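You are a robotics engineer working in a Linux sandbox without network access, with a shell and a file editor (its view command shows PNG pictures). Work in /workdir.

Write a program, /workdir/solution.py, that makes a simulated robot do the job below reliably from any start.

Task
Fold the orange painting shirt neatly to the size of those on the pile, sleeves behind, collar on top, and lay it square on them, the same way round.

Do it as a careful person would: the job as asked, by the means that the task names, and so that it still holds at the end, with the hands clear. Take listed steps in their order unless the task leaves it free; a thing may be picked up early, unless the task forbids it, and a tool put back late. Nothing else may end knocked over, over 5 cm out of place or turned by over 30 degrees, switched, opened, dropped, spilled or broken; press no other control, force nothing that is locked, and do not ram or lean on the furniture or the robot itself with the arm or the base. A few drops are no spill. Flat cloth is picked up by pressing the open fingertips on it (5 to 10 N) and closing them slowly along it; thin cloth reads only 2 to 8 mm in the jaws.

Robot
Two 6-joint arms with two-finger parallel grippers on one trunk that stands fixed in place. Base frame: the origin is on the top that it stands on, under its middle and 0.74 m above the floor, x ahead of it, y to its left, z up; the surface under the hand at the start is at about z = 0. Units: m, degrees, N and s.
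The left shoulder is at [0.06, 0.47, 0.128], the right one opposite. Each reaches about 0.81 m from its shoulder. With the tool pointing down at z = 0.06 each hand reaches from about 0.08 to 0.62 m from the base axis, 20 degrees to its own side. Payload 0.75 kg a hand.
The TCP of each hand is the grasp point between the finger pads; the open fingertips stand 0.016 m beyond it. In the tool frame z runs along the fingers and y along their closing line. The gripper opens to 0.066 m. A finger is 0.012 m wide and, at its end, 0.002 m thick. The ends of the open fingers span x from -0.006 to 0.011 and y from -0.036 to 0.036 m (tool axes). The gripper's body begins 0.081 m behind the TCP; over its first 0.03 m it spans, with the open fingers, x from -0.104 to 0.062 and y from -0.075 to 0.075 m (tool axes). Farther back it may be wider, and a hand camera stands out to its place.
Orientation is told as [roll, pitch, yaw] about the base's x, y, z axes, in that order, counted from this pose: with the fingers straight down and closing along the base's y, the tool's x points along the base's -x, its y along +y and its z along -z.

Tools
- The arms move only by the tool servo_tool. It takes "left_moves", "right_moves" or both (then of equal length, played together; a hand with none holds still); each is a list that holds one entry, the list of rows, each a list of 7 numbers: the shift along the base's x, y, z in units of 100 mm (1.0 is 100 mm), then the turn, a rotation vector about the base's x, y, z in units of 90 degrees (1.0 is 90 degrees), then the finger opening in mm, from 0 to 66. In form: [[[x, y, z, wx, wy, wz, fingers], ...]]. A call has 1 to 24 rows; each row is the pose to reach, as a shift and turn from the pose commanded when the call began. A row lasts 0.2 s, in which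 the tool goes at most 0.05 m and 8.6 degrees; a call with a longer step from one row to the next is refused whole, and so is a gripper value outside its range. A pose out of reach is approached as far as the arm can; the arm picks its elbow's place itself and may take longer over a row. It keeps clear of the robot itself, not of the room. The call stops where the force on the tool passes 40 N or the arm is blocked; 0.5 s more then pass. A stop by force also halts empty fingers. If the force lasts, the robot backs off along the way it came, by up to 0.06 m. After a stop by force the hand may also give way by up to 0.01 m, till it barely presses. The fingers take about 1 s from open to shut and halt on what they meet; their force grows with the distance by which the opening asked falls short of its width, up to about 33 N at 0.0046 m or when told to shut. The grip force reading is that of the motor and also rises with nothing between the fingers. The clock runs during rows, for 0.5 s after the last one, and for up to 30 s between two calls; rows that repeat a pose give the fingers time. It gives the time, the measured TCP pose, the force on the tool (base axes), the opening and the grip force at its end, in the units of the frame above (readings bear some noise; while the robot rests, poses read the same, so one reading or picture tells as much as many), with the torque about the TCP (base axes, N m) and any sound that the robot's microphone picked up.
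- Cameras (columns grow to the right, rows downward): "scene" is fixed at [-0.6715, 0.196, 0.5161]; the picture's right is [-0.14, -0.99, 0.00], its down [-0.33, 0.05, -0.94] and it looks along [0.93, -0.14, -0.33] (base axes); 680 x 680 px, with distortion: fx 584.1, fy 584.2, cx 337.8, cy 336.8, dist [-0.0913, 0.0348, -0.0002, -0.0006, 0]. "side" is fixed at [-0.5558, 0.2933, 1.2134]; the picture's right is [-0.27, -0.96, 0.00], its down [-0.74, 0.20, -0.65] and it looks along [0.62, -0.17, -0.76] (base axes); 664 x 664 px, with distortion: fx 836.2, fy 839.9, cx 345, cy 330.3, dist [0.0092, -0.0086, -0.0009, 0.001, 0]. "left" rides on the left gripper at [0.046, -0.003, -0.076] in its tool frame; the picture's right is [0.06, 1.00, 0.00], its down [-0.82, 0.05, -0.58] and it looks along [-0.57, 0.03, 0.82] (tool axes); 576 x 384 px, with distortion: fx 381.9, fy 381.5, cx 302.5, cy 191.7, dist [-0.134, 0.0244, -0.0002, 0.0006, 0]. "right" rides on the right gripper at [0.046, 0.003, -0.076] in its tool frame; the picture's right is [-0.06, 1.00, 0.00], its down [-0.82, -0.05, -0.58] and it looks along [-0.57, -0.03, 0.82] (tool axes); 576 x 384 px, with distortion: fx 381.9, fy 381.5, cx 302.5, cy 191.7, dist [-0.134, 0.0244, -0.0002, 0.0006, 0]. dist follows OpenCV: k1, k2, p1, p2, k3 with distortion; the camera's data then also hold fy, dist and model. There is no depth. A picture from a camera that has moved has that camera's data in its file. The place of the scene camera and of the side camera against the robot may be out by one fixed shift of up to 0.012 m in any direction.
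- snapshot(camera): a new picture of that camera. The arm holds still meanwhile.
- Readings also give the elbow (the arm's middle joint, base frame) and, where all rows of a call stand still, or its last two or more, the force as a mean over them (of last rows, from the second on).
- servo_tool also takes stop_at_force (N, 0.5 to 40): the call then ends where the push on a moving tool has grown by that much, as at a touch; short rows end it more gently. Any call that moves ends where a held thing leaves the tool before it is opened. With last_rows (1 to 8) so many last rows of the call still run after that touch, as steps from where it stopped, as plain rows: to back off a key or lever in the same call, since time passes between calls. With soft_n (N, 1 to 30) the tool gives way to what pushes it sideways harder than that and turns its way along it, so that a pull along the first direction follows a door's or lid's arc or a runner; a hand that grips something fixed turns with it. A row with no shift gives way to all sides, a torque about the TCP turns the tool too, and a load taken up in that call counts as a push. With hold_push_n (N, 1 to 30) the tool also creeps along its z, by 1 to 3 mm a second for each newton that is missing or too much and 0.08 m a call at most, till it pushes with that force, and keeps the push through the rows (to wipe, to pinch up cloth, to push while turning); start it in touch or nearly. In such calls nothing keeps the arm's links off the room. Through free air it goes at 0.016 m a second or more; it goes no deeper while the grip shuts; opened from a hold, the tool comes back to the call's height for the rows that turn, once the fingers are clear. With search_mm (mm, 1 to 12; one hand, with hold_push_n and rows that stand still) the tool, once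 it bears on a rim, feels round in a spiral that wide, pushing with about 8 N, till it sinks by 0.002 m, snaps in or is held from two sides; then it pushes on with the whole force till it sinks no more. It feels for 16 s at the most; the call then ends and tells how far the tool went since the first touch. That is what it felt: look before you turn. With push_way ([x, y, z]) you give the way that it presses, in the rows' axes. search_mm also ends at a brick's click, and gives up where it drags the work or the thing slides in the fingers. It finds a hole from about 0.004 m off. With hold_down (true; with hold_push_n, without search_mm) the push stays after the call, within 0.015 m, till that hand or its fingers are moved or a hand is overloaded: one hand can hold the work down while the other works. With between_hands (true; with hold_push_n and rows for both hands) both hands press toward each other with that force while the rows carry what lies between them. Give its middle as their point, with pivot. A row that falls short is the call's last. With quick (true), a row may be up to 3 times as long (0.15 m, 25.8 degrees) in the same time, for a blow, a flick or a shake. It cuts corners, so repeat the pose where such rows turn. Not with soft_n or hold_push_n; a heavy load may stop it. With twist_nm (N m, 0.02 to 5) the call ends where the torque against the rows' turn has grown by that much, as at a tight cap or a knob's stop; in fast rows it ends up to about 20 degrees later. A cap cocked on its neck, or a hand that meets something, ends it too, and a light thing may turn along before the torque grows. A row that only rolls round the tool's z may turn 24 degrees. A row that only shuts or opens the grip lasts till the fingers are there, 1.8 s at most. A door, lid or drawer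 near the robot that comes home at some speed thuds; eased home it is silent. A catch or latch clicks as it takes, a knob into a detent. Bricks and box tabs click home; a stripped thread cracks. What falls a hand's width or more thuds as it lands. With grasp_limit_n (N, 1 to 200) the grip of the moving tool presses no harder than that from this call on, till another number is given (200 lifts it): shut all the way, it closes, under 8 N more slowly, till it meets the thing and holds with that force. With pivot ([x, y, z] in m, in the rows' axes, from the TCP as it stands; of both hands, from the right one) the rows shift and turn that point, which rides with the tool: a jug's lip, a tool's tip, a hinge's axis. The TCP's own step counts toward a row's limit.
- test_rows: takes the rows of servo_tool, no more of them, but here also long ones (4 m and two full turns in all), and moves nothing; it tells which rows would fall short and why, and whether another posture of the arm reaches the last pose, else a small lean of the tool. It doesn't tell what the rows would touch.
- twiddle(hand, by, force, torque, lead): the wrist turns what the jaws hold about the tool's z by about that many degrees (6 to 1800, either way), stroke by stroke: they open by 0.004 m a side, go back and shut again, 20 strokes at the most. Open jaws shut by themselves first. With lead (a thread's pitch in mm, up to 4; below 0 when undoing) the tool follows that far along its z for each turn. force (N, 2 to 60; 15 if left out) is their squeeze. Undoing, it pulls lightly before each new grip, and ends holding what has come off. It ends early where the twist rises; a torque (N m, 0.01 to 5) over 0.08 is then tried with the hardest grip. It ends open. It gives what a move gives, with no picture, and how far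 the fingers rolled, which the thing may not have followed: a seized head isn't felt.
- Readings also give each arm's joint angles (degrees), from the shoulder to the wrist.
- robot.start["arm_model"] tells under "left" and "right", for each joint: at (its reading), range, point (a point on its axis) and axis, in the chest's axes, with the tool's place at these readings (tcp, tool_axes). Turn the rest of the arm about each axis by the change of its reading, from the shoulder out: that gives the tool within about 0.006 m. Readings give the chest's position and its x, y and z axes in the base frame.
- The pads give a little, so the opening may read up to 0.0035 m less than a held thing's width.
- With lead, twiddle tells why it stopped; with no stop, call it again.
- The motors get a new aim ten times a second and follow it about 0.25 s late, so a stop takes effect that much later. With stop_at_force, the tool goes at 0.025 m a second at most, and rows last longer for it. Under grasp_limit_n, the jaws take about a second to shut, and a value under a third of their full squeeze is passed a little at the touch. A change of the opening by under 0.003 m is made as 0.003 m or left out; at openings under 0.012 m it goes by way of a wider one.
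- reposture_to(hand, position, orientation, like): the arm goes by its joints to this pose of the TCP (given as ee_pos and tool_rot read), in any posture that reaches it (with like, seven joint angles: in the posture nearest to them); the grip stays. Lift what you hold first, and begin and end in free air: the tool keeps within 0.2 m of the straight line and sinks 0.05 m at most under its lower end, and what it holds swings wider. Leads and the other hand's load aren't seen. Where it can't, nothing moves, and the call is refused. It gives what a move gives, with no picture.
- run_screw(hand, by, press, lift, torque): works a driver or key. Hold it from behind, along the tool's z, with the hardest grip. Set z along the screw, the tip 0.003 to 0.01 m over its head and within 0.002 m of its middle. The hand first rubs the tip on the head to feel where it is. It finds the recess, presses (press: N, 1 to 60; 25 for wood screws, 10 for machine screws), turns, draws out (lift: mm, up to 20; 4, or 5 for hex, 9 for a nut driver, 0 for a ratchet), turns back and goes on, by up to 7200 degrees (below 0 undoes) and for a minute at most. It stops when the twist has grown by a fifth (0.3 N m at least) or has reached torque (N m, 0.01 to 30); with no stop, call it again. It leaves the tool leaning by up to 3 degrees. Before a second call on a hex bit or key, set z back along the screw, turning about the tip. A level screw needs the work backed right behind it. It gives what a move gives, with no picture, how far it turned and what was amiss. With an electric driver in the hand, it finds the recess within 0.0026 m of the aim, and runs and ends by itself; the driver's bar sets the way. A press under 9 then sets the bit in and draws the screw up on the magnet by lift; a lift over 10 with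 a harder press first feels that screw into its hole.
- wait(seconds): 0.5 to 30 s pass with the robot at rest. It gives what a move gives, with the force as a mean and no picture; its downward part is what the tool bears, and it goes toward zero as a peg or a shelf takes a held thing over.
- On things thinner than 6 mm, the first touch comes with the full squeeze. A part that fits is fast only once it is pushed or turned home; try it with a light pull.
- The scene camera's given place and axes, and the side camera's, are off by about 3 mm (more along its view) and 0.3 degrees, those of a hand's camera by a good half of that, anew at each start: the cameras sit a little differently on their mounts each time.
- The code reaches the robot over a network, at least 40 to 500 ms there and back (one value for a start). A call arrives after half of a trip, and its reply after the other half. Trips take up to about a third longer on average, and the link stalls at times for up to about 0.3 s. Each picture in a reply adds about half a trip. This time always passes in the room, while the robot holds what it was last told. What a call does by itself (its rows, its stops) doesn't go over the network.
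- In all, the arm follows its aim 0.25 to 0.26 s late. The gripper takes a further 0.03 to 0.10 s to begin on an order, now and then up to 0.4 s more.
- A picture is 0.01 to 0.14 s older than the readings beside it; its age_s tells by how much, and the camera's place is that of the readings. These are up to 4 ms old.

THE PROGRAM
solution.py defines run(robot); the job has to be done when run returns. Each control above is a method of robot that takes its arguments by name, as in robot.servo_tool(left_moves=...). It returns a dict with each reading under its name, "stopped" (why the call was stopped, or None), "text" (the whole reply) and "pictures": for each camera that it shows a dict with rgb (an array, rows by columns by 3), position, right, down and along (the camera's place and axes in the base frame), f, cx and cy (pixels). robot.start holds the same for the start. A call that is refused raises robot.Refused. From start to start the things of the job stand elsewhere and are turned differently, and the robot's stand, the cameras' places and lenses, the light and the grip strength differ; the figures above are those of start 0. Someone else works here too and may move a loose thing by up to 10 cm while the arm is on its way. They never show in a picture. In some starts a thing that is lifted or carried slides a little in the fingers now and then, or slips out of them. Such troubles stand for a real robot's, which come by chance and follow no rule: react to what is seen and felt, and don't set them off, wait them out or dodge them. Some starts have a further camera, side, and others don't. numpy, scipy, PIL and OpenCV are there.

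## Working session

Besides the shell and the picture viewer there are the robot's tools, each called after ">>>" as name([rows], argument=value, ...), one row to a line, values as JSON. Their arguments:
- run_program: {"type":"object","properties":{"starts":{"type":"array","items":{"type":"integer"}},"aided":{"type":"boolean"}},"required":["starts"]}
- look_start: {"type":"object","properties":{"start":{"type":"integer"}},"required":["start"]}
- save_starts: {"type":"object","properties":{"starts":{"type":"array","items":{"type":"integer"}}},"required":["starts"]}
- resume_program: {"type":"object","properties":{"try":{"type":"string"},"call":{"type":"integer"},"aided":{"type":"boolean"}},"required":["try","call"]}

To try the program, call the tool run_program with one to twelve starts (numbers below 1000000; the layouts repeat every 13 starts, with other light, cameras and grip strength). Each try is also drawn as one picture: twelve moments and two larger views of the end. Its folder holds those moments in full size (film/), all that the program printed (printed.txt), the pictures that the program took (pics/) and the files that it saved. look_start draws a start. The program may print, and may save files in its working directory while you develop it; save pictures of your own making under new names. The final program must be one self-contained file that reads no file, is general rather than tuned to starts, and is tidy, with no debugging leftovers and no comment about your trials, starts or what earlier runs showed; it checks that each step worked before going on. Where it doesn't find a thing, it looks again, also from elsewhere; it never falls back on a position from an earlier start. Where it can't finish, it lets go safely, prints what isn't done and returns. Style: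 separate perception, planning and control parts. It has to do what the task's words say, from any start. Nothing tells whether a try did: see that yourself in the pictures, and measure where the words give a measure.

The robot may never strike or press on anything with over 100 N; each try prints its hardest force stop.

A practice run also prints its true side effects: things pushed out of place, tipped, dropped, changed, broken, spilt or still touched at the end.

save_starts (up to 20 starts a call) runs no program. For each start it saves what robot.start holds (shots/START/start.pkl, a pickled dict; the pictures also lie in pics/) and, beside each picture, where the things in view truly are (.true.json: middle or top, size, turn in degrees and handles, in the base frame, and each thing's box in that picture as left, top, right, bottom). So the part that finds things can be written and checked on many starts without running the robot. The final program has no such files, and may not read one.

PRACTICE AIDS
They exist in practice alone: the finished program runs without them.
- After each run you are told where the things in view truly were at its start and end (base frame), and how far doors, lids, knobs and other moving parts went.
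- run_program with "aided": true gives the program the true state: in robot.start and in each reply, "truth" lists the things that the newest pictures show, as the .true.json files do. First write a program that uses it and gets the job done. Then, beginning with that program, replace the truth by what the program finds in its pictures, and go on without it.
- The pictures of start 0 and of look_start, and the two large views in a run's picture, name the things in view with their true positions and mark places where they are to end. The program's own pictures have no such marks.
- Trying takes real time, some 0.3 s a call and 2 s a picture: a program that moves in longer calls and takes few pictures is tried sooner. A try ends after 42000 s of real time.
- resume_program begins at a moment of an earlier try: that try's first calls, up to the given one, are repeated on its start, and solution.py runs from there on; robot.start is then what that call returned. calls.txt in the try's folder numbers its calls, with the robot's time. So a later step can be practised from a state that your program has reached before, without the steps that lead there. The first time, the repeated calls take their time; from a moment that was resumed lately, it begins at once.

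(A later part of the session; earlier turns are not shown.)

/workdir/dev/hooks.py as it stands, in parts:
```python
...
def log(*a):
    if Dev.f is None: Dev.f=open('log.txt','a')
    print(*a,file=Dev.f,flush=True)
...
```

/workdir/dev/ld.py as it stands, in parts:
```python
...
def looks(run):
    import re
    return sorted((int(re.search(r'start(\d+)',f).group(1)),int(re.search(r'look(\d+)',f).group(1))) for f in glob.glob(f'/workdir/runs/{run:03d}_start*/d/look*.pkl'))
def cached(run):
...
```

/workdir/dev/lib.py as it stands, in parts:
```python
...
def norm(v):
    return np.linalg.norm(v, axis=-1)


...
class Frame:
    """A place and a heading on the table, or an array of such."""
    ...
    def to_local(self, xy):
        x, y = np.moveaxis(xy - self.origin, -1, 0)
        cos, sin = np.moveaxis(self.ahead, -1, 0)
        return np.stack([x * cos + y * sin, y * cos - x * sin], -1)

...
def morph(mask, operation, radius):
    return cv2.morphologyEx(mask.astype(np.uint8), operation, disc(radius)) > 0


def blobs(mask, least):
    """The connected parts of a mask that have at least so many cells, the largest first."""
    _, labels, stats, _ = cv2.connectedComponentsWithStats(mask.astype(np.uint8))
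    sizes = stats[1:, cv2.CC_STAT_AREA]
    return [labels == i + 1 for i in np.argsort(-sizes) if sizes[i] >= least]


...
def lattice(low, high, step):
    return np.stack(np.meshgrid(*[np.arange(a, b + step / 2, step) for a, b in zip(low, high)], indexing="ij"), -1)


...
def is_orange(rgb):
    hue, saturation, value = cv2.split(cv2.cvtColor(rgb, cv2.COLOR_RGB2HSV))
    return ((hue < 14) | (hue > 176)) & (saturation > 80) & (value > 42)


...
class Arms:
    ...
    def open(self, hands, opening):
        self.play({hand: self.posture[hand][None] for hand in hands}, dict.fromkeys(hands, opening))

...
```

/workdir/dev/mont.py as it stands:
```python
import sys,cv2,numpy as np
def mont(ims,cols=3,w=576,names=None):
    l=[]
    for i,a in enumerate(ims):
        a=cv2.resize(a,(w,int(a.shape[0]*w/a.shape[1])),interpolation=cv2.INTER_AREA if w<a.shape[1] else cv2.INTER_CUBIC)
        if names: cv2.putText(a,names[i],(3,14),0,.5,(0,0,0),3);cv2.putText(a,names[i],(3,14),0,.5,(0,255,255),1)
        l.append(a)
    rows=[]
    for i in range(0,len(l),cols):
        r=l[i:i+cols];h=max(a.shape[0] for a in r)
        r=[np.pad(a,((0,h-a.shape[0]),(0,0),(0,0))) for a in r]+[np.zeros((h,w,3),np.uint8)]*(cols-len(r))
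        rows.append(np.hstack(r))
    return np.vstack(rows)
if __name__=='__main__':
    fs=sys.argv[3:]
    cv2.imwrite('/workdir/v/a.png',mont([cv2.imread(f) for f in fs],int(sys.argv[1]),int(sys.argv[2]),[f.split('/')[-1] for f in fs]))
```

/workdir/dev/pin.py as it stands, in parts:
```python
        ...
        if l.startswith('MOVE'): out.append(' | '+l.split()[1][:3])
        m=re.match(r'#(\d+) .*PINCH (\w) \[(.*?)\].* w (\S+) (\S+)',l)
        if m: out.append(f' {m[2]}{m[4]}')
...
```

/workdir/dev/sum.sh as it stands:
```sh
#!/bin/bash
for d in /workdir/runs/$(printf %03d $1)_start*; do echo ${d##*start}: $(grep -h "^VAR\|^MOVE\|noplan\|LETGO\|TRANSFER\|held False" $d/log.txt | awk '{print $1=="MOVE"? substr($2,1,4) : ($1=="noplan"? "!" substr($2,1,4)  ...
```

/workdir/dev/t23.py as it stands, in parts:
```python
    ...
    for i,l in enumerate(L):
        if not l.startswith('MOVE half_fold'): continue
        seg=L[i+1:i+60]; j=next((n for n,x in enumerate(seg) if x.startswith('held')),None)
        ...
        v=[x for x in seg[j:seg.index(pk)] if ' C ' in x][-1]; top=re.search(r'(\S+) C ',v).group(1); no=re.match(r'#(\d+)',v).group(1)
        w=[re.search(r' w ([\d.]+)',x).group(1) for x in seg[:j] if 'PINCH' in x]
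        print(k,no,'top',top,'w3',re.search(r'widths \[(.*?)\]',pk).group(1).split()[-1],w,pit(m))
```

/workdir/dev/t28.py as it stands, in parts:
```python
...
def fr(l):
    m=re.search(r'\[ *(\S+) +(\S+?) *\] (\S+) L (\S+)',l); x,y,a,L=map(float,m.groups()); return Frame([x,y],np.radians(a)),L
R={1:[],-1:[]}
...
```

View /workdir/v/a.png

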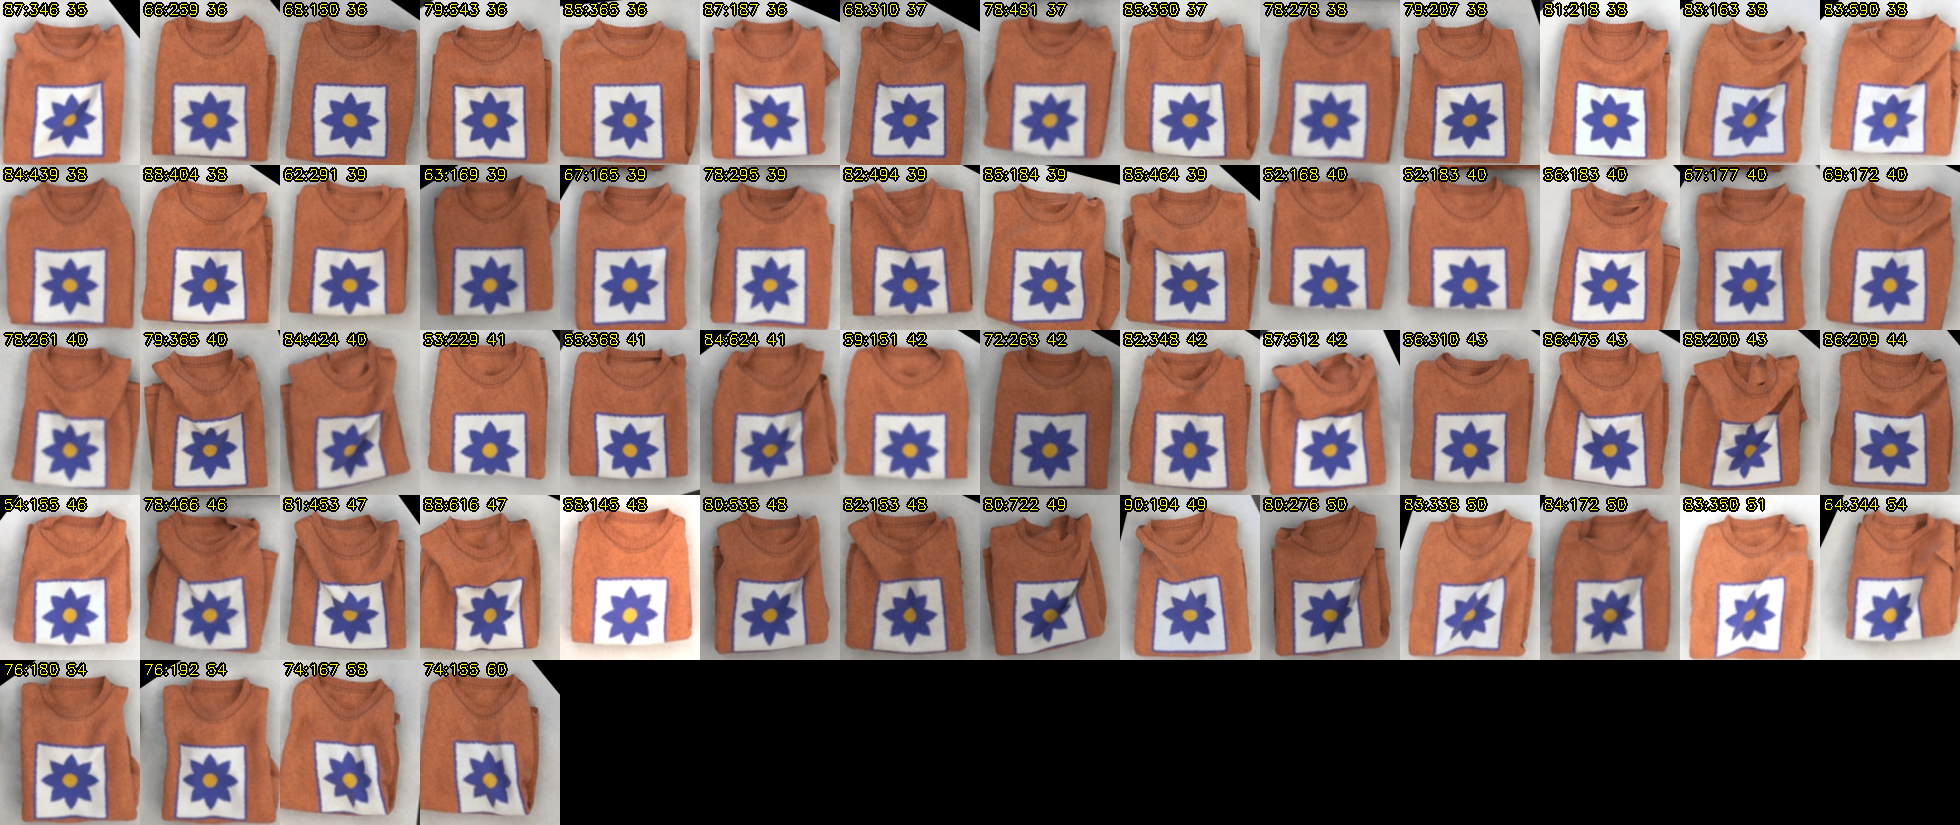

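```bash
cd /workdir; ls runs/022_start61 runs/021_start52 | grep -v "^m[0-9]" | head -30; ls; for r in 021_start52 022_start61; do f=$(ls runs/$r/*.py 2>/dev/null | head -1); echo "== $r $f"; [ -n "$f" ] && awk '/^def (shoulder_grips|closing_stages|plan_half_fold|plan_lengthwise|plan_refolding)/{p=1} /^def (can_refold|plan_towing|place_on_pile|stations_within)/{p=0} p' $f | head -80; done
```

```text
runs/021_start52:
calls.txt
d
film.png
log.txt
printed.txt
solution.py
__pycache__
dev
pics
runs
shots
solution.py
src
src_023
start0
v
== 021_start52 runs/021_start52/solution.py
def plan_lengthwise(room, frame, stages, outward, wipe, outcome, hem=None):
    """Both hands pinch an end of the cloth side by side and go through stages: their two places in the frame, a shift
    along it and a height."""
    firmness = np.r_[3, np.ones(len(stages) - 2), 3]
    waypoints = [waypoint(at_height(frame.to_table(places + [shift, 0]), height), frame.angle + np.pi / 2, firm)
                 for (places, shift, height), firm in zip(stages, firmness)]
    toe_in = TOE_IN + 3 * max(0.13 - np.ptp(stages[0][0][:, 1]), 0)
    return cheapest(lambda *hands: Move(room, hands, waypoints, frame.to_table(outcome), outward * frame.ahead,
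                                        wipe=wipe * frame.ahead, toe_in=toe_in, hem=hem), itertools.permutations(HANDS))


def shoulder_grips(oblong):
    """Where to pinch the shoulders beside the collar, and how far the collar's tips reach beyond that."""
    lanes = oblong.collar_lane + SHOULDER_LANE * np.array([1, -1])
    grips = np.column_stack([np.maximum(oblong.limits(lanes)[1], oblong.tips[:, 0] - 0.016) - BITE, lanes])
    return grips, oblong.length - grips[:, 0].mean()


def closing_stages(pile, places, lead, hem):
    """The stages that bring the collar, which leads the hands so far, over a hem at that station and lay it down."""
    end = hem - (2 * pile.length - BOTH_HALVES - lead)
    return [(places, hem + HEM_VIEW, 0.128), (places, end + 0.085, 0.118), (places, end, 0.02)]


def plan_half_fold(bench, room, strip):
    """Draw the strip off the pile by its shoulders, then fold them over its hem, which brings the chest on top."""
    grips, lead = shoulder_grips(strip)
    abreast, lanes = grips - [grips[:, 0].mean(), 0], grips[:, 1]
    stations = np.arange(-0.1, strip.length, 0.002)
    crowded = bench.pile.distance(strip.places(stations[:, None], np.linspace(-0.07, 0.07, 5))).min(1) < 0.03
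    clear, trail = stations[crowded].max(initial=stations[0]) + 0.05, BOTH_HALVES - 0.007 - lead

    def plan(reach):
        farthest = stations_within(bench.stacker, strip, lanes, reach).max()
        # Lifting the shoulders higher draws the strip on as well, where the reach runs out.
        gain = np.clip(clear + trail - farthest, 0, 0.045)
        turn_back, height = min(clear + trail - gain, farthest), 0.12 + 1.4 * gain
        hem = turn_back + gain - trail
        stages = [(grips, 0, 0), (grips, 0.044, 0.06), *[(abreast, turn_back, height)] * 2,
                  *closing_stages(bench.pile, abreast * [-1, 1], lead, hem)]
        outcome = box([hem - 0.055, -strip.width / 2], [hem + 0.18, strip.width / 2])
        return plan_lengthwise(room, strip.frame, stages, 1, -WIPE, outcome,
                               Frame(strip.places(hem, 0), strip.frame.angle))

    return first_possible(plan, zip(CARRY_REACH - np.arange(0, 0.08, 0.02)), 4)


def plan_refolding(bench, room, packet):
    """Peel the upper half of the folded shirt back by its shoulders and lay it down again, true and to length."""
    hem = Frame(packet.places(BOTH_HALVES - packet.length, -packet.skew / 2), packet.frame.angle + np.pi)
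    grips, lead = shoulder_grips(packet)
    grips = hem.to_local(packet.frame.to_table(grips))
    abreast = np.outer(packet.strip_lane + SHOULDER_LANE * np.array([-1, 1]), [0, 1])
    stages = [(grips, 0, 0), (grips, 0.085, 0.118), *closing_stages(bench.pile, abreast, lead, 0)]
    outcome = hem.to_local(packet.frame.to_table(packet.corners()))
    return plan_lengthwise(room, hem, stages, -1, -WIPE, outcome, hem)


def plan_half_fold(b,r,s):
    log('TOWED',od(s))
    if 'runs' in os.getcwd(): note(s.sight,'towed',polys=[s.frame.to_table(s.corners())])
    return _ph(b,r,s)
def il(s,pile,ease):
    r=_il(s,pile,ease); Dev.packet=s; t=shirt_truth()
    log('PACKET',r,s.is_square(pile,ease),od(s),'flower',s.frame.to_local(s.chest.origin),'ang',np.degrees(wrap(s.chest.angle-s.frame.angle)).round(1),f'skew {s.skew:.3f} stray {s.stray:.3f} gap {pile.distance(s.frame.to_table(s.tips)).min():.3f}',t and s.frame.to_local(np.array(t['own_corners'])[:2,:2]).ravel())
    if 'runs' in os.getcwd(): closeup(s.sight.views[0],s.frame.to_table([.115,0]),s.frame.angle,.018,('packet' if r else 'BAD')+f'{s.length*1e3:.0f}s{s.skew*1e3:.0f}')
    return r
Packet.is_sound=il
def overhang(v,pile):
    r=_oh(v,pile); c=find_chest(v,pile.height+PACKET_HEIGHT,pile.frame.origin); f=Dev.packet.frame_with(c); T=place_on_pile(pile,Dev.packet)
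    log('TOP overhang',round(r,3),'shift',T.to_local(f.to_table([.11,0]))-[.11,0],'turn',np.degrees(wrap(f.angle-T.angle)).round(1),'gaps',np.abs(pile.frame.to_local(f.to_table(Dev.packet.corners()))-pile.frame.to_local(pile.corners())).max().round(3))
    closeup(v,pile.corners().mean(0),pile.frame.angle,pile.height+.02,'piled'); return r
_run=run
def run(robot):
    try: _run(Proxy(robot))
    except TimeUp: print('dev time limit')
LIMIT=10000
STARTS=[52,53,54,55,56,57,58,59,61,62,63,64]
_stack=Job.stack
def pat(self):
== 022_start61 ls: cannot access 'runs/022_start61': No such file or directory
```

```bash
cd /workdir; ls -d runs/021* runs/022* | tr '\n' ' '; f=$(ls runs/022*/solution.py | head -1); sed -n '1,/dev hooks/p' $f | awk '/^def (shoulder_grips|closing_stages|plan_half_fold|side_fold|plan_side_fold)/{p=1} /^def (can_refold|plan_towing|place_on_pile|stations_within|plan_lengthwise)/{p=0} p'; grep -n "^SHOULDER_LANE\|^SHOULDER_BITE\|^WIPE\|^BITE\|^HEM_SLIDE\|^BOTH_H\|^TOE_IN" $f runs/021_start52/solution.py; grep -n -A12 "def press\|def pinch" runs/021_start52/solution.py | head -50; grep -n "opening=0\|parting=0" $f runs/021_start52/solution.py | cut -c1-200
```

```text
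runs/021_start52 runs/021_start53 runs/021_start54 runs/021_start55 runs/021_start56 runs/021_start57 runs/021_start58 runs/021_start59 runs/021_start61 runs/021_start62 runs/021_start63 runs/021_start64 runs/022_start65 runs/022_start66 runs/022_start67 runs/022_start68 runs/022_start69 runs/022_start70 runs/022_start71 runs/022_start72 runs/022_start74 runs/022_start75 runs/022_start76 runs/022_start77 def side_fold(lie, sign, width):
    """The line about which one side is folded in. The strip tapers, so that its hem end hides under the chest."""
    ends = lie.place((np.array([[0, -0.013], [0.42, -0.004]]) + [0, width / 2 + FOLD_LOSS]) * [1, sign])
    return Frame(ends.mean(0), bearing(ends[1] - ends[0]) + sign * np.pi / 2)


def plan_side_fold(bench, room, sight, bite, lie, sign, fold):
    """Both hands carry a sleeve and a hem corner over a fold line, low enough to leave the rest of the cloth lying."""
    grips = np.array([sight.bite(grip, fold.ahead, bite) for grip in side_grips(sight, lie, sign)])
    reach, landing = fold.beyond(grips) - [0.004, 0.001], np.array([0.018, 0.014])
    arc = ((0, 0, 0, 3), (0.5, 0.5, 0.014, 1), (1, 0.8, 0.012, 1), (1.5, 0.5, landing + 0.004, 1), (2, 0, landing, 3))
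    waypoints = [waypoint(at_height(grips - (travel * reach)[:, None] * fold.ahead, rise * reach + lift),
                          fold.angle + np.pi / 2, firmness) for travel, rise, lift, firmness in arc]
    outcome = np.where(fold.beyond(lie.place(PATTERN))[:, None] > 0, fold.origin, lie.place(PATTERN))
    return Move(room, [bench.folder, bench.stacker], waypoints, outcome, fold.ahead, wipe=-WIPE * fold.ahead)


def shoulder_grips(oblong, bite):
    """Where to pinch the shoulders beside the collar, and how far the collar's tips reach beyond that."""
    lanes = oblong.collar_lane + SHOULDER_LANE * np.array([1, -1])
    grips = np.column_stack([np.maximum(oblong.limits(lanes)[1], oblong.tips[:, 0] - 0.016) - bite, lanes])
    return grips, oblong.length - grips[:, 0].mean()


def closing_stages(pile, places, lead, hem):
    """The stages that bring the collar, which leads the hands so far, over a hem at that station and lay it down."""
    end = hem - HEM_SLIDE - (2 * (pile.length + SETTLING) - BOTH_HALVES - lead)
    return [(places, hem + HEM_VIEW, 0.128), (places, end + X_LAST[0], X_LAST[1]), (places, end, 0.02)]


def plan_half_fold(bench, room, strip, bite):
    """Draw the strip off the pile by its shoulders, then fold them over its hem, which brings the chest on top."""
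    grips, lead = shoulder_grips(strip, bite)
    abreast, lanes = grips - [grips[:, 0].mean(), 0], grips[:, 1]
    stations = np.arange(-0.1, strip.length, 0.002)
    crowded = bench.pile.distance(strip.places(stations[:, None], np.linspace(-0.07, 0.07, 5))).min(1) < 0.03
    clear, trail = stations[crowded].max(initial=stations[0]) + 0.105, BOTH_HALVES - 0.032 - lead

    def plan(reach):
        farthest = stations_within(bench.stacker, strip, lanes, reach).max()
        # Lifting the shoulders higher draws the strip on as well, where the reach runs out.
        gain = np.clip(clear + trail - farthest, 0, 0.055)
        turn_back, height = min(clear + trail - gain, farthest), 0.12 + 1.4 * gain
        hem = turn_back + gain - trail
        stages = [(grips, 0, 0), (grips, 0.044, 0.06), *[(abreast, turn_back, height)] * 2,
                  *closing_stages(bench.pile, abreast * [-1, 1], lead, hem)]
        outcome = box([hem - 0.085, -strip.width / 2], [hem + 0.15, strip.width / 2])
        return plan_lengthwise(room, strip.frame, stages, 1, -WIPE, outcome,
                               Frame(strip.places(hem, 0), strip.frame.angle))

    return first_possible(plan, zip(CARRY_REACH - np.arange(0, 0.08, 0.02)), 4)


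runs/022_start65/solution.py:1115:BITE, SCOOP = 0.02, 1 / 3
runs/022_start65/solution.py:1423:WIPE = 0.03
runs/022_start65/solution.py:1424:TOE_IN = 0.2
runs/022_start65/solution.py:1429:BOTH_HALVES = 0.403
runs/022_start65/solution.py:1431:HEM_SLIDE = 0.022
runs/022_start65/solution.py:1434:SHOULDER_LANE = 0.068
runs/021_start52/solution.py:1104:BITE, SCOOP = 0.02, 1 / 3
runs/021_start52/solution.py:1409:WIPE = 0.03
runs/021_start52/solution.py:1410:TOE_IN = 0.2
runs/021_start52/solution.py:1415:BOTH_HALVES = 0.403
runs/021_start52/solution.py:1417:SHOULDER_LANE = 0.066
1687:    def pinch(self, move, push):
1688-        """Press the fingertips on the cloth with this force (N) and shut them slowly; False if a hand stays empty."""
1689-        shares = np.r_[np.zeros(7), 0.16, 0.32, 0.48, 0.64, 1]
1690-        starts = {hand: self.tip(hand, True) for hand in move.hands}
1691-        sweeps = {hand: at_height(spot - self.tip(hand)[:2], 0) for hand, spot in zip(move.hands, move.starts)}
1692-        moves = {f"{hand}_moves": [[[*(10 * share * sweep).tolist(), 0, 0, 0, (1 - share) * move.opening]
1693-                                    for share in shares.tolist()]] for hand, sweep in sweeps.items()}
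1694-        self.opening.update(dict.fromkeys(move.hands, 0.0))
1695-        self.servo(move.hands, **moves, hold_push_n=push, push_way=[0, 0, -1])
1696-        for hand, sweep in sweeps.items():
1697-            tcp, axes = self.order[hand]
1698-            self.order[hand] = tcp + sweep + ((self.tip(hand, True) - starts[hand])[2] - 0.001) * UP, axes
1699-            tcp, axes = tool_pose(hand, self.posture[hand])
runs/022_start65/solution.py:1128:    def __init__(self, room, hands, waypoints, outcome, outward=(0, 0), opening=0.039, parting=0.022, wipe=(0, 0),
runs/022_start65/solution.py:1265:    return Move(room, [hand], waypoints, spot.to_table(body), opening=0.036, parting=0.04)
runs/022_start65/solution.py:1296:        return Move(room, hands, waypoints, spot.to_table(body), outward, parting=0.026, wipe=0.02 * spot.turned(way))
runs/022_start65/solution.py:1552:                np.outer(signs, across(source.ahead)), opening=0.054, parting=0.026,
runs/021_start52/solution.py:1117:    def __init__(self, room, hands, waypoints, outcome, outward=(0, 0), opening=0.039, parting=0.022, wipe=(0, 0),
runs/021_start52/solution.py:1252:    return Move(room, [hand], waypoints, spot.to_table(body), opening=0.036, parting=0.04)
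runs/021_start52/solution.py:1283:        return Move(room, hands, waypoints, spot.to_table(body), outward, parting=0.026, wipe=0.02 * spot.turned(way))
runs/021_start52/solution.py:1530:                np.outer(signs, across(source.ahead)), opening=0.054, parting=0.026,
```

```bash
cd /workdir; tail -30 runs/022_start65/solution.py | cut -c1-200; dev/sum.sh 21 300; dev/sum.sh 22 300; for r in 21 22 23; do for d in runs/0${r}_start*; do awk '/^MOVE/{m=$2} /PINCH/&&(m=="half_fold"||m=="refolding"){for(i=1;i<=NF;i++)if($i=="w")printf "%s%s ",substr(m,1,1),$(i+1)}' $d/log.txt; done; echo; done
```

```text
    if 'runs' in os.getcwd(): note(s.sight,'towed',polys=[s.frame.to_table(s.corners())])
    return _ph(b,r,s,*a)
def il(s,pile,ease):
    r=_il(s,pile,ease); Dev.packet=s; t=shirt_truth()
    log('PACKET',r,s.is_square(pile,ease),od(s),'flower',s.frame.to_local(s.chest.origin),'ang',np.degrees(wrap(s.chest.angle-s.frame.angle)).round(1),f'skew {s.skew:.3f} stray {s.stray:.3f} gap {pile
    if 'runs' in os.getcwd(): closeup(s.sight.views[0],s.frame.to_table([.115,0]),s.frame.angle,.018,('packet' if r else 'BAD')+f'{s.length*1e3:.0f}s{s.skew*1e3:.0f}')
    return r
Packet.is_sound=il
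def overhang(v,pile):
    r=_oh(v,pile); c=find_chest(v,pile.height+PACKET_HEIGHT,pile.frame.origin); f=Dev.packet.frame_with(c); T=place_on_pile(pile,Dev.packet)
    log('TOP overhang',round(r,3),'shift',T.to_local(f.to_table([.11,0]))-[.11,0],'turn',np.degrees(wrap(f.angle-T.angle)).round(1),'gaps',np.abs(pile.frame.to_local(f.to_table(Dev.packet.corners()))-
    closeup(v,pile.corners().mean(0),pile.frame.angle,pile.height+.02,'piled'); return r
_run=run
def run(robot):
    try: _run(Proxy(robot))
    except TimeUp: print('dev time limit')
LIMIT=9500
STARTS=[65,66,67,68,69,70,71,72,74,75,76,77]
_stack=Job.stack
def stack(self,*a):
    _stack(self,*a); pile=self.bench.pile; log('STACKED',self.moves,shirt_truth())
    try: oblique(self,pile.corners().mean(0),pile.height+.02,'ob')
    except Trouble as e: log('dev trouble',e)
    if time.time()-Dev.t0<LIMIT-3500: self.moves=0; raise Trouble('again')
Job.stack=stack
_run2=run
def run(robot):
    global X_FLOOR,X_TOE,X_LAST
    X_FLOOR=VAR('floor',[.016,.009]); X_TOE=VAR('toe',[.2,.3]); X_LAST=VAR('last',[(.085,.118),(.06,.118)])
    _run2(robot)
52: lane=0.068 draw draw stre spre !spre spre spre side side towi !half half refo carr [ the shirt does not lie square on the pile] clea draw draw stre draw draw stre spre [ a move was cut short (it fell short)] spre [ a move was cut short (it fell short)] draw stre draw
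53: lane=0.06 draw draw stre [ a move was cut short (stopped in row 11 (right hand): the held thing ] draw draw stre draw stre spre MISS spre spre side side towi !half half carr
54: lane=0.06 draw draw stre spre spre side side towi !half half MISS !half half carr
55: lane=0.06 draw draw stre spre [ a move was cut short (it fell short)] spre [ a move was cut short (it fell short)] spre [ a move was cut short (it fell short)] spre [ a move was cut short (it fell short)] spre side side towi !half half MISS !half half MISS !half half [ the cloth slipped out of the f
56: lane=0.068 draw draw stre spre spre MISS spre side MISS side side MISS side towi !half half [ the shirt is not folded like the others] draw draw stre draw stre spre side side towi !half half [ the shirt is not folded like the others] draw draw stre draw stre [ a move was cut short (stopped in row 10
57: lane=0.06 draw draw stre spre MISS spre MISS draw stre spre MISS spre MISS draw stre draw stre [ a move was cut short (stopped in row 11 (right hand): the held thing ] draw draw stre spre MISS spre MISS draw stre spre MISS draw stre draw stre spre draw stre
58: lane=0.068 draw draw stre spre spre side side towi !half half carr
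59: lane=0.068 draw draw stre spre spre side side towi !half half carr
61: lane=0.06 draw draw stre spre spre spre MISS side side towi !half half MISS !half half MISS !half half MISS [ the fingers got no hold on the cloth] draw draw stre spre spre MISS spre spre spre draw stre spre [ a move was cut short (stopped in row 12 (right hand): the held thing ] spre [ a move was c
62: lane=0.068 draw draw stre draw stre spre spre spre spre side side towi half carr
63: lane=0.068 draw draw stre spre spre side side [ a move was cut short (it fell short)] MISS side [ a move was cut short (it fell short)] MISS side towi half [ the shirt is not folded like the others] draw draw draw draw stre draw stre spre side side [ a move was cut short (it fell short)] MISS side [
64: lane=0.06 draw draw stre spre draw stre MISS stre draw draw stre draw stre draw stre [ a move was cut short (stopped in row 11 (left hand): the held thing l] draw draw stre draw [ a move was cut short (stopped in row 11 (right hand): the held thing ] draw stre spre spre side side towi half [ the shi
65: floor=0.016 toe=0.2 last=(0.06,0.118) draw draw stre spre side [ a side did not stay folded in] spre spre spre spre draw stre spre spre spre spre draw stre
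66: floor=0.009 toe=0.2 last=(0.06,0.118) draw draw stre draw draw stre spre spre spre spre draw stre spre side side towi !half half !carr [ the right hand cannot follow the path] draw draw
67: floor=0.016 toe=0.3 last=(0.06,0.118) draw draw stre [ a move was cut short (it fell short)] spre spre side side towi !half half MISS !half half carr MISS carr [ the shirt does not lie square on the pile] clea draw draw stre spre spre side side
68: floor=0.016 toe=0.3 last=(0.06,0.118) draw draw stre spre spre side side towi half [ the shirt is not folded like the others] draw draw stre MISS stre draw stre spre spre side side towi !half half MISS !half half
69: floor=0.009 toe=0.2 last=(0.085,0.118) draw draw stre draw draw stre spre side side towi half carr [ the shirt does not lie square on the pile] clea draw draw stre draw draw
70: floor=0.009 toe=0.3 last=(0.085,0.118) draw draw stre [ a move was cut short (stopped in row 19 (left hand): the arm was bloc] spre MISS spre spre spre spre draw stre [ a move was cut short (stopped in row 18 (left hand): the arm was bloc] spre spre side side [ a side did not stay folded in] draw st
71: floor=0.016 toe=0.3 last=(0.085,0.118) draw draw stre spre spre spre side side towi !half half MISS half [ the cloth slipped out of the fingers] draw stre spre spre spre spre draw stre [ a move was cut short (it fell short)]
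72: floor=0.009 toe=0.2 last=(0.085,0.118) draw draw stre spre spre side side [ a side did not stay folded in] draw stre spre spre spre spre side side towi !half half carr
74: floor=0.009 toe=0.3 last=(0.06,0.118) draw draw stre spre spre side side towi !half half carr MISS carr [ again] clea draw draw stre draw stre spre spre
75: floor=0.016 toe=0.2 last=(0.085,0.118) draw draw stre spre spre spre spre draw stre spre spre spre spre side side towi half MISS !half half MISS !half half [ the shirt is not where it was left] draw
76: floor=0.016 toe=0.2 last=(0.06,0.118) draw draw stre spre spre spre side side towi half MISS half MISS half carr MISS [ the shirt is not folded like the others] draw MISS draw draw stre spre spre spre spre
77: floor=0.009 toe=0.3 last=(0.085,0.118) draw draw stre spre spre side [ a side did not stay folded in] draw stre spre [ a move was cut short (it fell short)] MISS draw !stre !stre !stre !stre !stre !stre !stre !stre !stre !stre !stre !stre !draw !draw draw stre [ the cloth slipped out of the fingers]
h3.2 h2.9 r3.4 r3.8 h4.3 h4.3 h0.0 h3.2 h2.2 h3.2 h0.7 h0.7 h0.0 h3.7 h2.6 h1.5 h3.3 h3.0 h3.5 h3.7 h3.5 h3.5 h4.8 h3.8 h3.0 h3.4 h4.4 h0.0 h3.6 h0.0 h3.6 h0.0 h4.4 h2.4 h3.8 h3.4 h3.0 h3.7 
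h2.8 h2.1 h1.6 h0.0 h3.2 h4.0 h2.7 h2.5 h3.5 h0.3 h3.0 h2.7 h3.7 h1.8 h2.1 h0.5 h3.9 h1.6 h3.2 h3.2 h2.3 h4.2 h2.7 h0.0 h4.9 h0.0 h4.3 h2.8 h0.0 h1.5 h2.5 h0.6 h4.0 h3.1 
h5.9 h6.2 r3.5 r5.1 r4.7 r5.9 h5.1 h7.0 r2.3 r7.4 h4.9 h5.5 h4.6 h5.2 h4.1 h6.1 h7.5 h6.5 h6.6 h3.9 h7.3 h3.9 h6.3 h4.4 h5.2 h4.4 h4.8 h1.9 h5.2 h3.0 h1.9 h1.9 h6.0 h4.1 h4.3 h2.2 r0.0 r7.3 h6.6 h7.0 h3.6 h2.4 h3.6 h0.8 h6.8 h2.0 r6.8 r6.4 h6.4 h4.8 h3.3 h0.7 h5.7 h7.7 h4.4 h2.0 r3.5 r4.4 h3.3 h3.3 h6.0 h6.0 h4.6 h4.4 h5.3 h5.4 h4.9 h0.0 h7.7 h6.5 h5.3 h2.4 h4.4 h0.4 h5.5 h2.0 h3.3 h3.7 h4.8 h1.1 h5.9 h4.2 h6.2 h5.1 
```

```bash
cd /workdir/dev; cat > t31.py <<'EOF'
from ld import *
import re,ast
lab=dict(x.split('=') for x in '78:261=v 78:466=L 79:207=l 79:365=L 79:543=- 80:276=R 80:535=R 80:722=R 81:218=- 81:453=V 82:153=V 82:348=v 82:494=v 83:163=R 83:338=R 83:590=R 84:172=R 84:424=R 84:624=R 85:184=- 85:350=- 85:464=l 86:209=r 86:475=V 87:187=- 87:346=R 87:512=V 88:200=R 88:404=- 88:616=L 90:194=L 54:155=R 64:344=R 74:155=X'.split())
for run in (21,22,23):
  for D in sorted(glob.glob(f'/workdir/runs/{run:03d}_start*/')):
    k=int(re.search(r'start(\d+)',D).group(1)); L=open(D+'log.txt').read().split('\n')
    for i,l in enumerate(L):
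        if not l.startswith('MOVE half_fold'): continue
        seg=L[i+1:i+60]; j=next((n for n,x in enumerate(seg) if x.startswith('held')),None)
        if j is None or 'True' not in seg[j]: continue
        pk=next((x for x in seg[j:] if x.startswith('PACKET')),None)
        if not pk: continue
        tw=[x for x in L[:i] if x.startswith('TOWED')][-1]; m=re.search(r'\[ *(\S+) +(\S+?) *\] (\S+) L (\S+)',tw); x,y,an,Ln=map(float,m.groups()); F=Frame([x,y],np.radians(an))
        v=[x for x in seg[j:seg.index(pk)] if ' view ' in x][-1]; no=re.match(r'#(\d+)',v).group(1)
        P=[(re.search(r'PINCH (\w)',x).group(1),float(re.search(r' w ([\d.]+)',x).group(1)),F.to_local(np.array(re.search(r'\[(.*?)\]',x).group(1).split(),float)[:2])) for x in seg[:j] if 'PINCH' in x]
        P.sort(key=lambda p:p[2][1]) # packet's left first
        hem=next(x for x in seg[:j] if x.startswith('HEM'))
        print(f'{k}:{no}',lab.get(f'{k}:{no}','-'),*[f'{h} w{w} in{(Ln-p[0])*1e3:.0f} y{p[1]*1e3:.0f} |' for h,w,p in P],hem[3:].split('true')[0],re.search(r'skew \S+',pk).group(0))
EOF
./py t31.py
```

```text
52:168 - l w2.9 in36 y-75 | r w3.2 in24 y59 |  [ 0.0258 -0.0027] -2.8  skew 0.001
53:229 - l w4.3 in27 y-64 | r w4.3 in20 y53 |  [ 0.0267 -0.0001] -2.8  skew 0.004
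54:155 R l w3.2 in27 y-55 | r w2.2 in23 y64 |  [ 0.0183 -0.0004] -1.4  skew 0.007
55:368 - l w3.0 in26 y-60 | r w3.3 in31 y60 |  [ 0.0159 -0.0043] 1.0  skew -0.009
56:183 - l w3.7 in33 y-70 | r w3.5 in31 y70 |  None  skew 0.086
56:310 - l w3.5 in27 y-72 | r w3.5 in15 y66 |  [0.0399 0.0149] -4.3  skew 0.007
58:145 - l w3.8 in29 y-58 | r w4.8 in32 y74 |  [ 0.0202 -0.007 ] -0.5  skew 0.001
59:151 - l w3.4 in32 y-68 | r w3.0 in29 y66 |  [0.0283 0.0046] -1.7  skew 0.005
62:291 - l w2.4 in29 y-65 | r w4.4 in29 y68 |  [0.0267 0.0202] -4.4  skew 0.011
63:169 - l w3.4 in27 y-67 | r w3.8 in33 y68 |  [0.022 0.01 ] -1.3  skew -0.012
64:344 R l w3.7 in20 y-61 | r w3.0 in32 y59 |  [0.0072 0.0194] -5.0  skew 0.064
66:259 - l w2.1 in32 y-70 | r w2.8 in28 y66 |  [-0.0085 -0.0045] 1.1  skew 0.025
67:165 - l w4.0 in38 y-65 | r w3.2 in34 y69 |  [-0.0158 -0.0021] 0.4  skew 0.011
68:150 - l w2.5 in36 y-72 | r w2.7 in25 y57 |  [0.0075 0.0191] -3.8  skew -0.005
68:310 - l w2.7 in36 y-76 | r w3.0 in33 y61 |  [-0.001   0.0114] -5.0  skew 0.003
69:172 - l w1.8 in34 y-74 | r w3.7 in25 y61 |  [0.0275 0.0277] -10.5  skew 0.004
72:263 - l w3.2 in33 y-68 | r w3.2 in27 y65 |  [0.0009 0.018 ] -5.1  skew 0.015
74:155 X l w4.2 in33 y-69 | r w2.3 in27 y65 |  [-0.0081  0.0009] -2.9  skew 0.010
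76:180 - l w3.1 in37 y-60 | r w4.0 in45 y75 |  [ 0.0023 -0.0221] 5.0  skew -0.004
78:261 v l w6.2 in44 y-75 | r w5.9 in38 y58 |  [0.0127 0.0034] -2.5  skew 0.036
78:466 L l w7.0 in45 y-78 | r w5.1 in31 y57 |  None  skew 0.036
79:207 l l w5.5 in46 y-77 | r w4.9 in37 y58 |  [0.011  0.0253] -8.5  skew 0.008
79:365 L l w5.2 in39 y-70 | r w4.6 in40 y65 |  [0.0052 0.0134] -3.8  skew -0.025
79:543 - l w6.1 in44 y-75 | r w4.1 in34 y59 |  [-0.0023 -0.001 ] -2.0  skew 0.004
80:276 R l w6.5 in41 y-60 | r w7.5 in42 y74 |  [-0.0043  0.0159] -4.4  skew -0.003
80:535 R l w3.9 in40 y-62 | r w6.6 in42 y71 |  [-0.0084  0.019 ] -2.4  skew -0.012
80:722 R l w3.9 in37 y-58 | r w7.3 in41 y75 |  [-0.0083  0.0078] -0.6  skew -0.024
81:218 - l w4.4 in41 y-70 | r w6.3 in37 y66 |  [0.0032 0.0189] -4.0  skew 0.011
81:453 V l w4.4 in42 y-73 | r w5.2 in39 y64 |  [-0.0054 -0.0004] -0.8  skew 0.009
82:153 V l w1.9 in42 y-70 | r w4.8 in37 y66 |  [0.0018 0.0189] -5.2  skew -0.020
82:348 v l w3.0 in39 y-75 | r w5.2 in40 y61 |  [0.0035 0.0166] -4.2  skew 0.011
82:494 v l w1.9 in39 y-74 | r w1.9 in39 y64 |  [0.0026 0.0217] -5.9  skew -0.010
83:163 R l w4.1 in36 y-62 | r w6.0 in44 y74 |  [-0.015   0.0065] -1.3  skew 0.020
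83:338 R l w2.2 in42 y-67 | r w4.3 in40 y69 |  [-0.01    0.0165] -4.3  skew 0.033
83:590 R l w7.0 in39 y-66 | r w6.6 in41 y69 |  [-0.0128 -0.0076] 0.4  skew 0.020
84:172 R l w2.4 in44 y-65 | r w3.6 in40 y65 |  [-0.0031 -0.0015] 0.9  skew -0.008
84:424 R l w2.0 in39 y-59 | r w6.8 in55 y76 |  [-0.0064  0.0188] -2.0  skew -0.040
84:624 R l w4.8 in34 y-58 | r w6.4 in39 y75 |  [0.0016 0.001 ] -1.7  skew 0.023
85:184 - l w7.7 in44 y-69 | r w5.7 in49 y66 |  [-0.0001 -0.0389] 4.7  skew -0.022
85:350 - l w2.0 in40 y-66 | r w4.4 in39 y68 |  [ 0.0006 -0.0281] 3.8  skew 0.045
85:464 l l w3.3 in40 y-75 | r w3.3 in37 y61 |  None  skew -0.011
86:209 r l w6.0 in41 y-69 | r w6.0 in41 y66 |  [0.0012 0.012 ] -2.8  skew 0.022
86:475 V l w4.4 in47 y-75 | r w4.6 in36 y61 |  [0.0059 0.0251] -7.6  skew 0.021
87:187 - l w5.4 in40 y-71 | r w5.3 in38 y63 |  [-0.0087  0.0273] -5.6  skew -0.006
87:346 R l w6.5 in44 y-66 | r w7.7 in48 y69 |  [-0.0071  0.0106] -2.3  skew -0.021
87:512 V l w2.4 in39 y-61 | r w5.3 in40 y73 |  [-0.012  0.019] -1.1  skew -0.027
88:200 R l w2.0 in48 y-63 | r w5.5 in44 y75 |  [-0.0057  0.0307] -6.0  skew -0.004
88:404 - l w3.7 in40 y-66 | r w3.3 in35 y69 |  [-0.0081  0.0115] -5.4  skew 0.017
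88:616 L l w4.2 in50 y-65 | r w5.9 in46 y69 |  [0.0097 0.0247] -6.2  skew -0.009
90:194 L l w5.1 in43 y-80 | r w6.2 in38 y54 |  [-0.0162  0.0078] -3.6  skew -0.018
```

```bash
cd /workdir/dev; cat > t32.py <<'EOF'
from ld import *
import re,ast
R=[]
for run in map(int,sys.argv[1:]):
  for D in sorted(glob.glob(f'/workdir/runs/{run:03d}_start*/')):
    k=int(re.search(r'start(\d+)',D).group(1)); L=open(D+'log.txt').read().split('\n')
    for i,l in enumerate(L):
        if not l.startswith('MOVE half_fold'): continue
        seg=L[i+1:i+60]; j=next((n for n,x in enumerate(seg) if x.startswith(('held','LETGO'))),None)
        if j is None: continue
        tw=[x for x in L[:i] if x.startswith('TOWED')]
        if not tw: continue
        tw=tw[-1]; m=re.search(r'\[ *(\S+) +(\S+?) *\] (\S+) L (\S+)',tw); x,y,an,Ln=map(float,m.groups()); F=Frame([x,y],np.radians(an))
        tips=np.array(re.search(r'tips \[(.*?)\]',tw).group(1).split(),float).reshape(2,2)
        for x in seg[:j]:
            if 'PINCH' not in x: continue
            h=re.search(r'PINCH (\w)',x).group(1); w=float(re.search(r' w ([\d.]+)',x).group(1)); P=np.array(re.search(r'\[(.*?)\]',x).group(1).split(),float); p=F.to_local(P[:2])
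            t=tips[0 if p[1]>0 else 1]; far=(h=='r')==(an>0)
            R.append((run,k,far,(t[0]-p[0])*1e3,abs(p[1]-tips[:,1].mean())*1e3,abs(p[1])*1e3,P[2]*1e3,w))
R=np.array(R)
im=np.full((700,1500,3),255,np.uint8)
for c,col in enumerate((4,5,6)):
  for r in R:
    x=int((r[col]-(45 if col<6 else -8))*(12 if col<6 else 20))+500*c; y=int((r[3]-10)*14)
    cv2.putText(im,f'{r[7]:.0f}',(x,y),0,.55,(0,0,255) if r[7]<1.7 else (0,140,0) if r[2] else (255,0,0),2 if r[7]<1.7 else 1)
  for v in range(10,60,10): cv2.putText(im,f'in{v}',(500*c,(v-10)*14),0,.4,(0,0,0))
  for v in (range(50,86,5) if col<6 else range(-6,15,3)): cv2.putText(im,f'{v}',(int((v-(45 if col<6 else -8))*(12 if col<6 else 20))+500*c,690),0,.4,(0,0,0))
cv2.imwrite('/workdir/v/a.png',im)
for run in set(R[:,0]):
  for far in (0,1):
    S=R[(R[:,0]==run)&(R[:,2]==far)]; print(run,'stacker' if far else 'folder',len(S),'miss',(S[:,7]<1.7).sum(),S[:,3:].mean(0).round(1))
EOF
./py t32.py 21 22 23
```

```text
21.0 folder 18 miss 6 [28.8 63.  66.1  2.1  2.4]
21.0 stacker 18 miss 2 [25.2 61.8 58.6  3.   3.2]
22.0 folder 17 miss 5 [34.4 67.8 71.3  2.2  2.2]
22.0 stacker 17 miss 5 [31.4 66.2 62.7  3.4  2.6]
23.0 folder 36 miss 4 [41.7 68.1 70.5  3.3  4.5]
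23.0 stacker 36 miss 1 [39.2 66.9 64.4  2.6  4.6]
```

View /workdir/v/a.png

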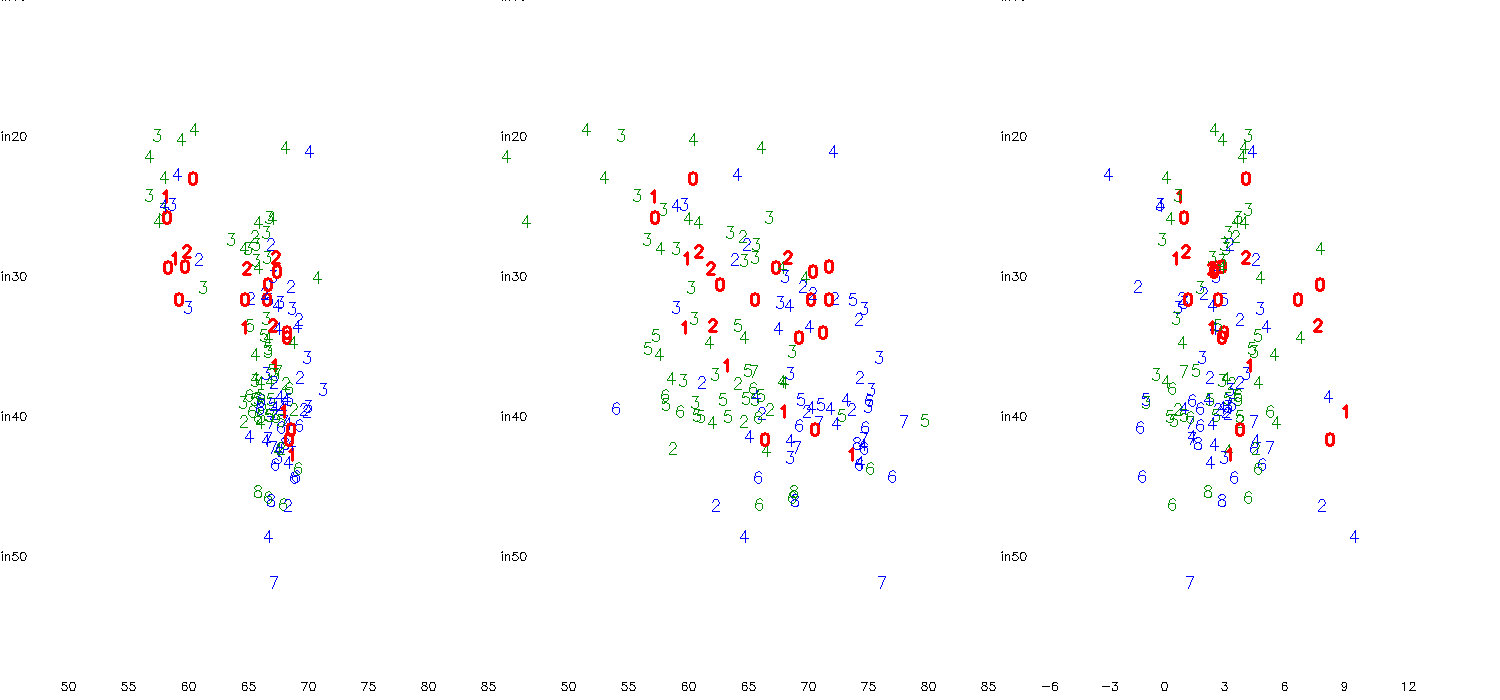

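```bash
cd /workdir/dev; cat > t33.py <<'EOF'
from ld import *
R=pickle.load(open('/tmp/prints.pkl','rb')); xy=lattice([-.07,-.11],[.19,.11],.001)
def warp(rgb):
    parts=blobs(morph(~is_orange(rgb),cv2.MORPH_OPEN,2)&(np.abs(xy[...,1])<.075)&(np.abs(xy[...,0]-.025)<.055),1)
    m=ndimage.binary_fill_holes(parts[0]); c=max(cv2.findContours(m.astype(np.uint8),cv2.RETR_EXTERNAL,cv2.CHAIN_APPROX_NONE)[0],key=len)[:,0]
    P=xy[c[:,1],c[:,0]]; P=P[P[:,0]>-.025]
    def res(p): return np.abs(Frame(p[:2],p[2]*20).to_local(P)).max(1)-.055-p[3]
    f=least_squares(lambda p:np.r_[res(p),8*p[3]],np.zeros(4),x_scale=.01); r=res(f.x)
    return np.sqrt((r**2).mean())*1e3,np.percentile(np.abs(res(np.r_[0,0,0,f.x[3]])),95)*1e3
def shade(rgb):
    zone=(np.abs(xy[...,1])<.066)&(xy[...,0]>-.02)&(xy[...,0]<.135)&(norm(xy-[.165,0])>.075)
    o=morph(is_orange(rgb),cv2.MORPH_ERODE,3)&zone
    L=np.log(rgb[...,0]+5.); w=o.astype(float); g=lambda s:cv2.GaussianBlur(L*w,(0,0),s)/(cv2.GaussianBlur(w,(0,0),s)+1e-6)
    d=(g(2)-g(12))[o]; return d.std()*100
if __name__=='__main__':
    key=int(sys.argv[1]); piled=int(sys.argv[2])
    S=[(x,(*warp(x[5]),shade(x[5]))) for x in R if x[3]==piled]; S.sort(key=lambda s:s[1][key])
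    cv2.imwrite('/workdir/v/a.png',mont([x[5][::-1,::-1,::-1].copy() for x,_ in S],12,160,[' '.join(f'{v:.1f}' for v in m)+f' z{x[4]*1e3:.0f}' for x,m in S]))
EOF
./py t33.py 0 0
```

```text
(no output)
```

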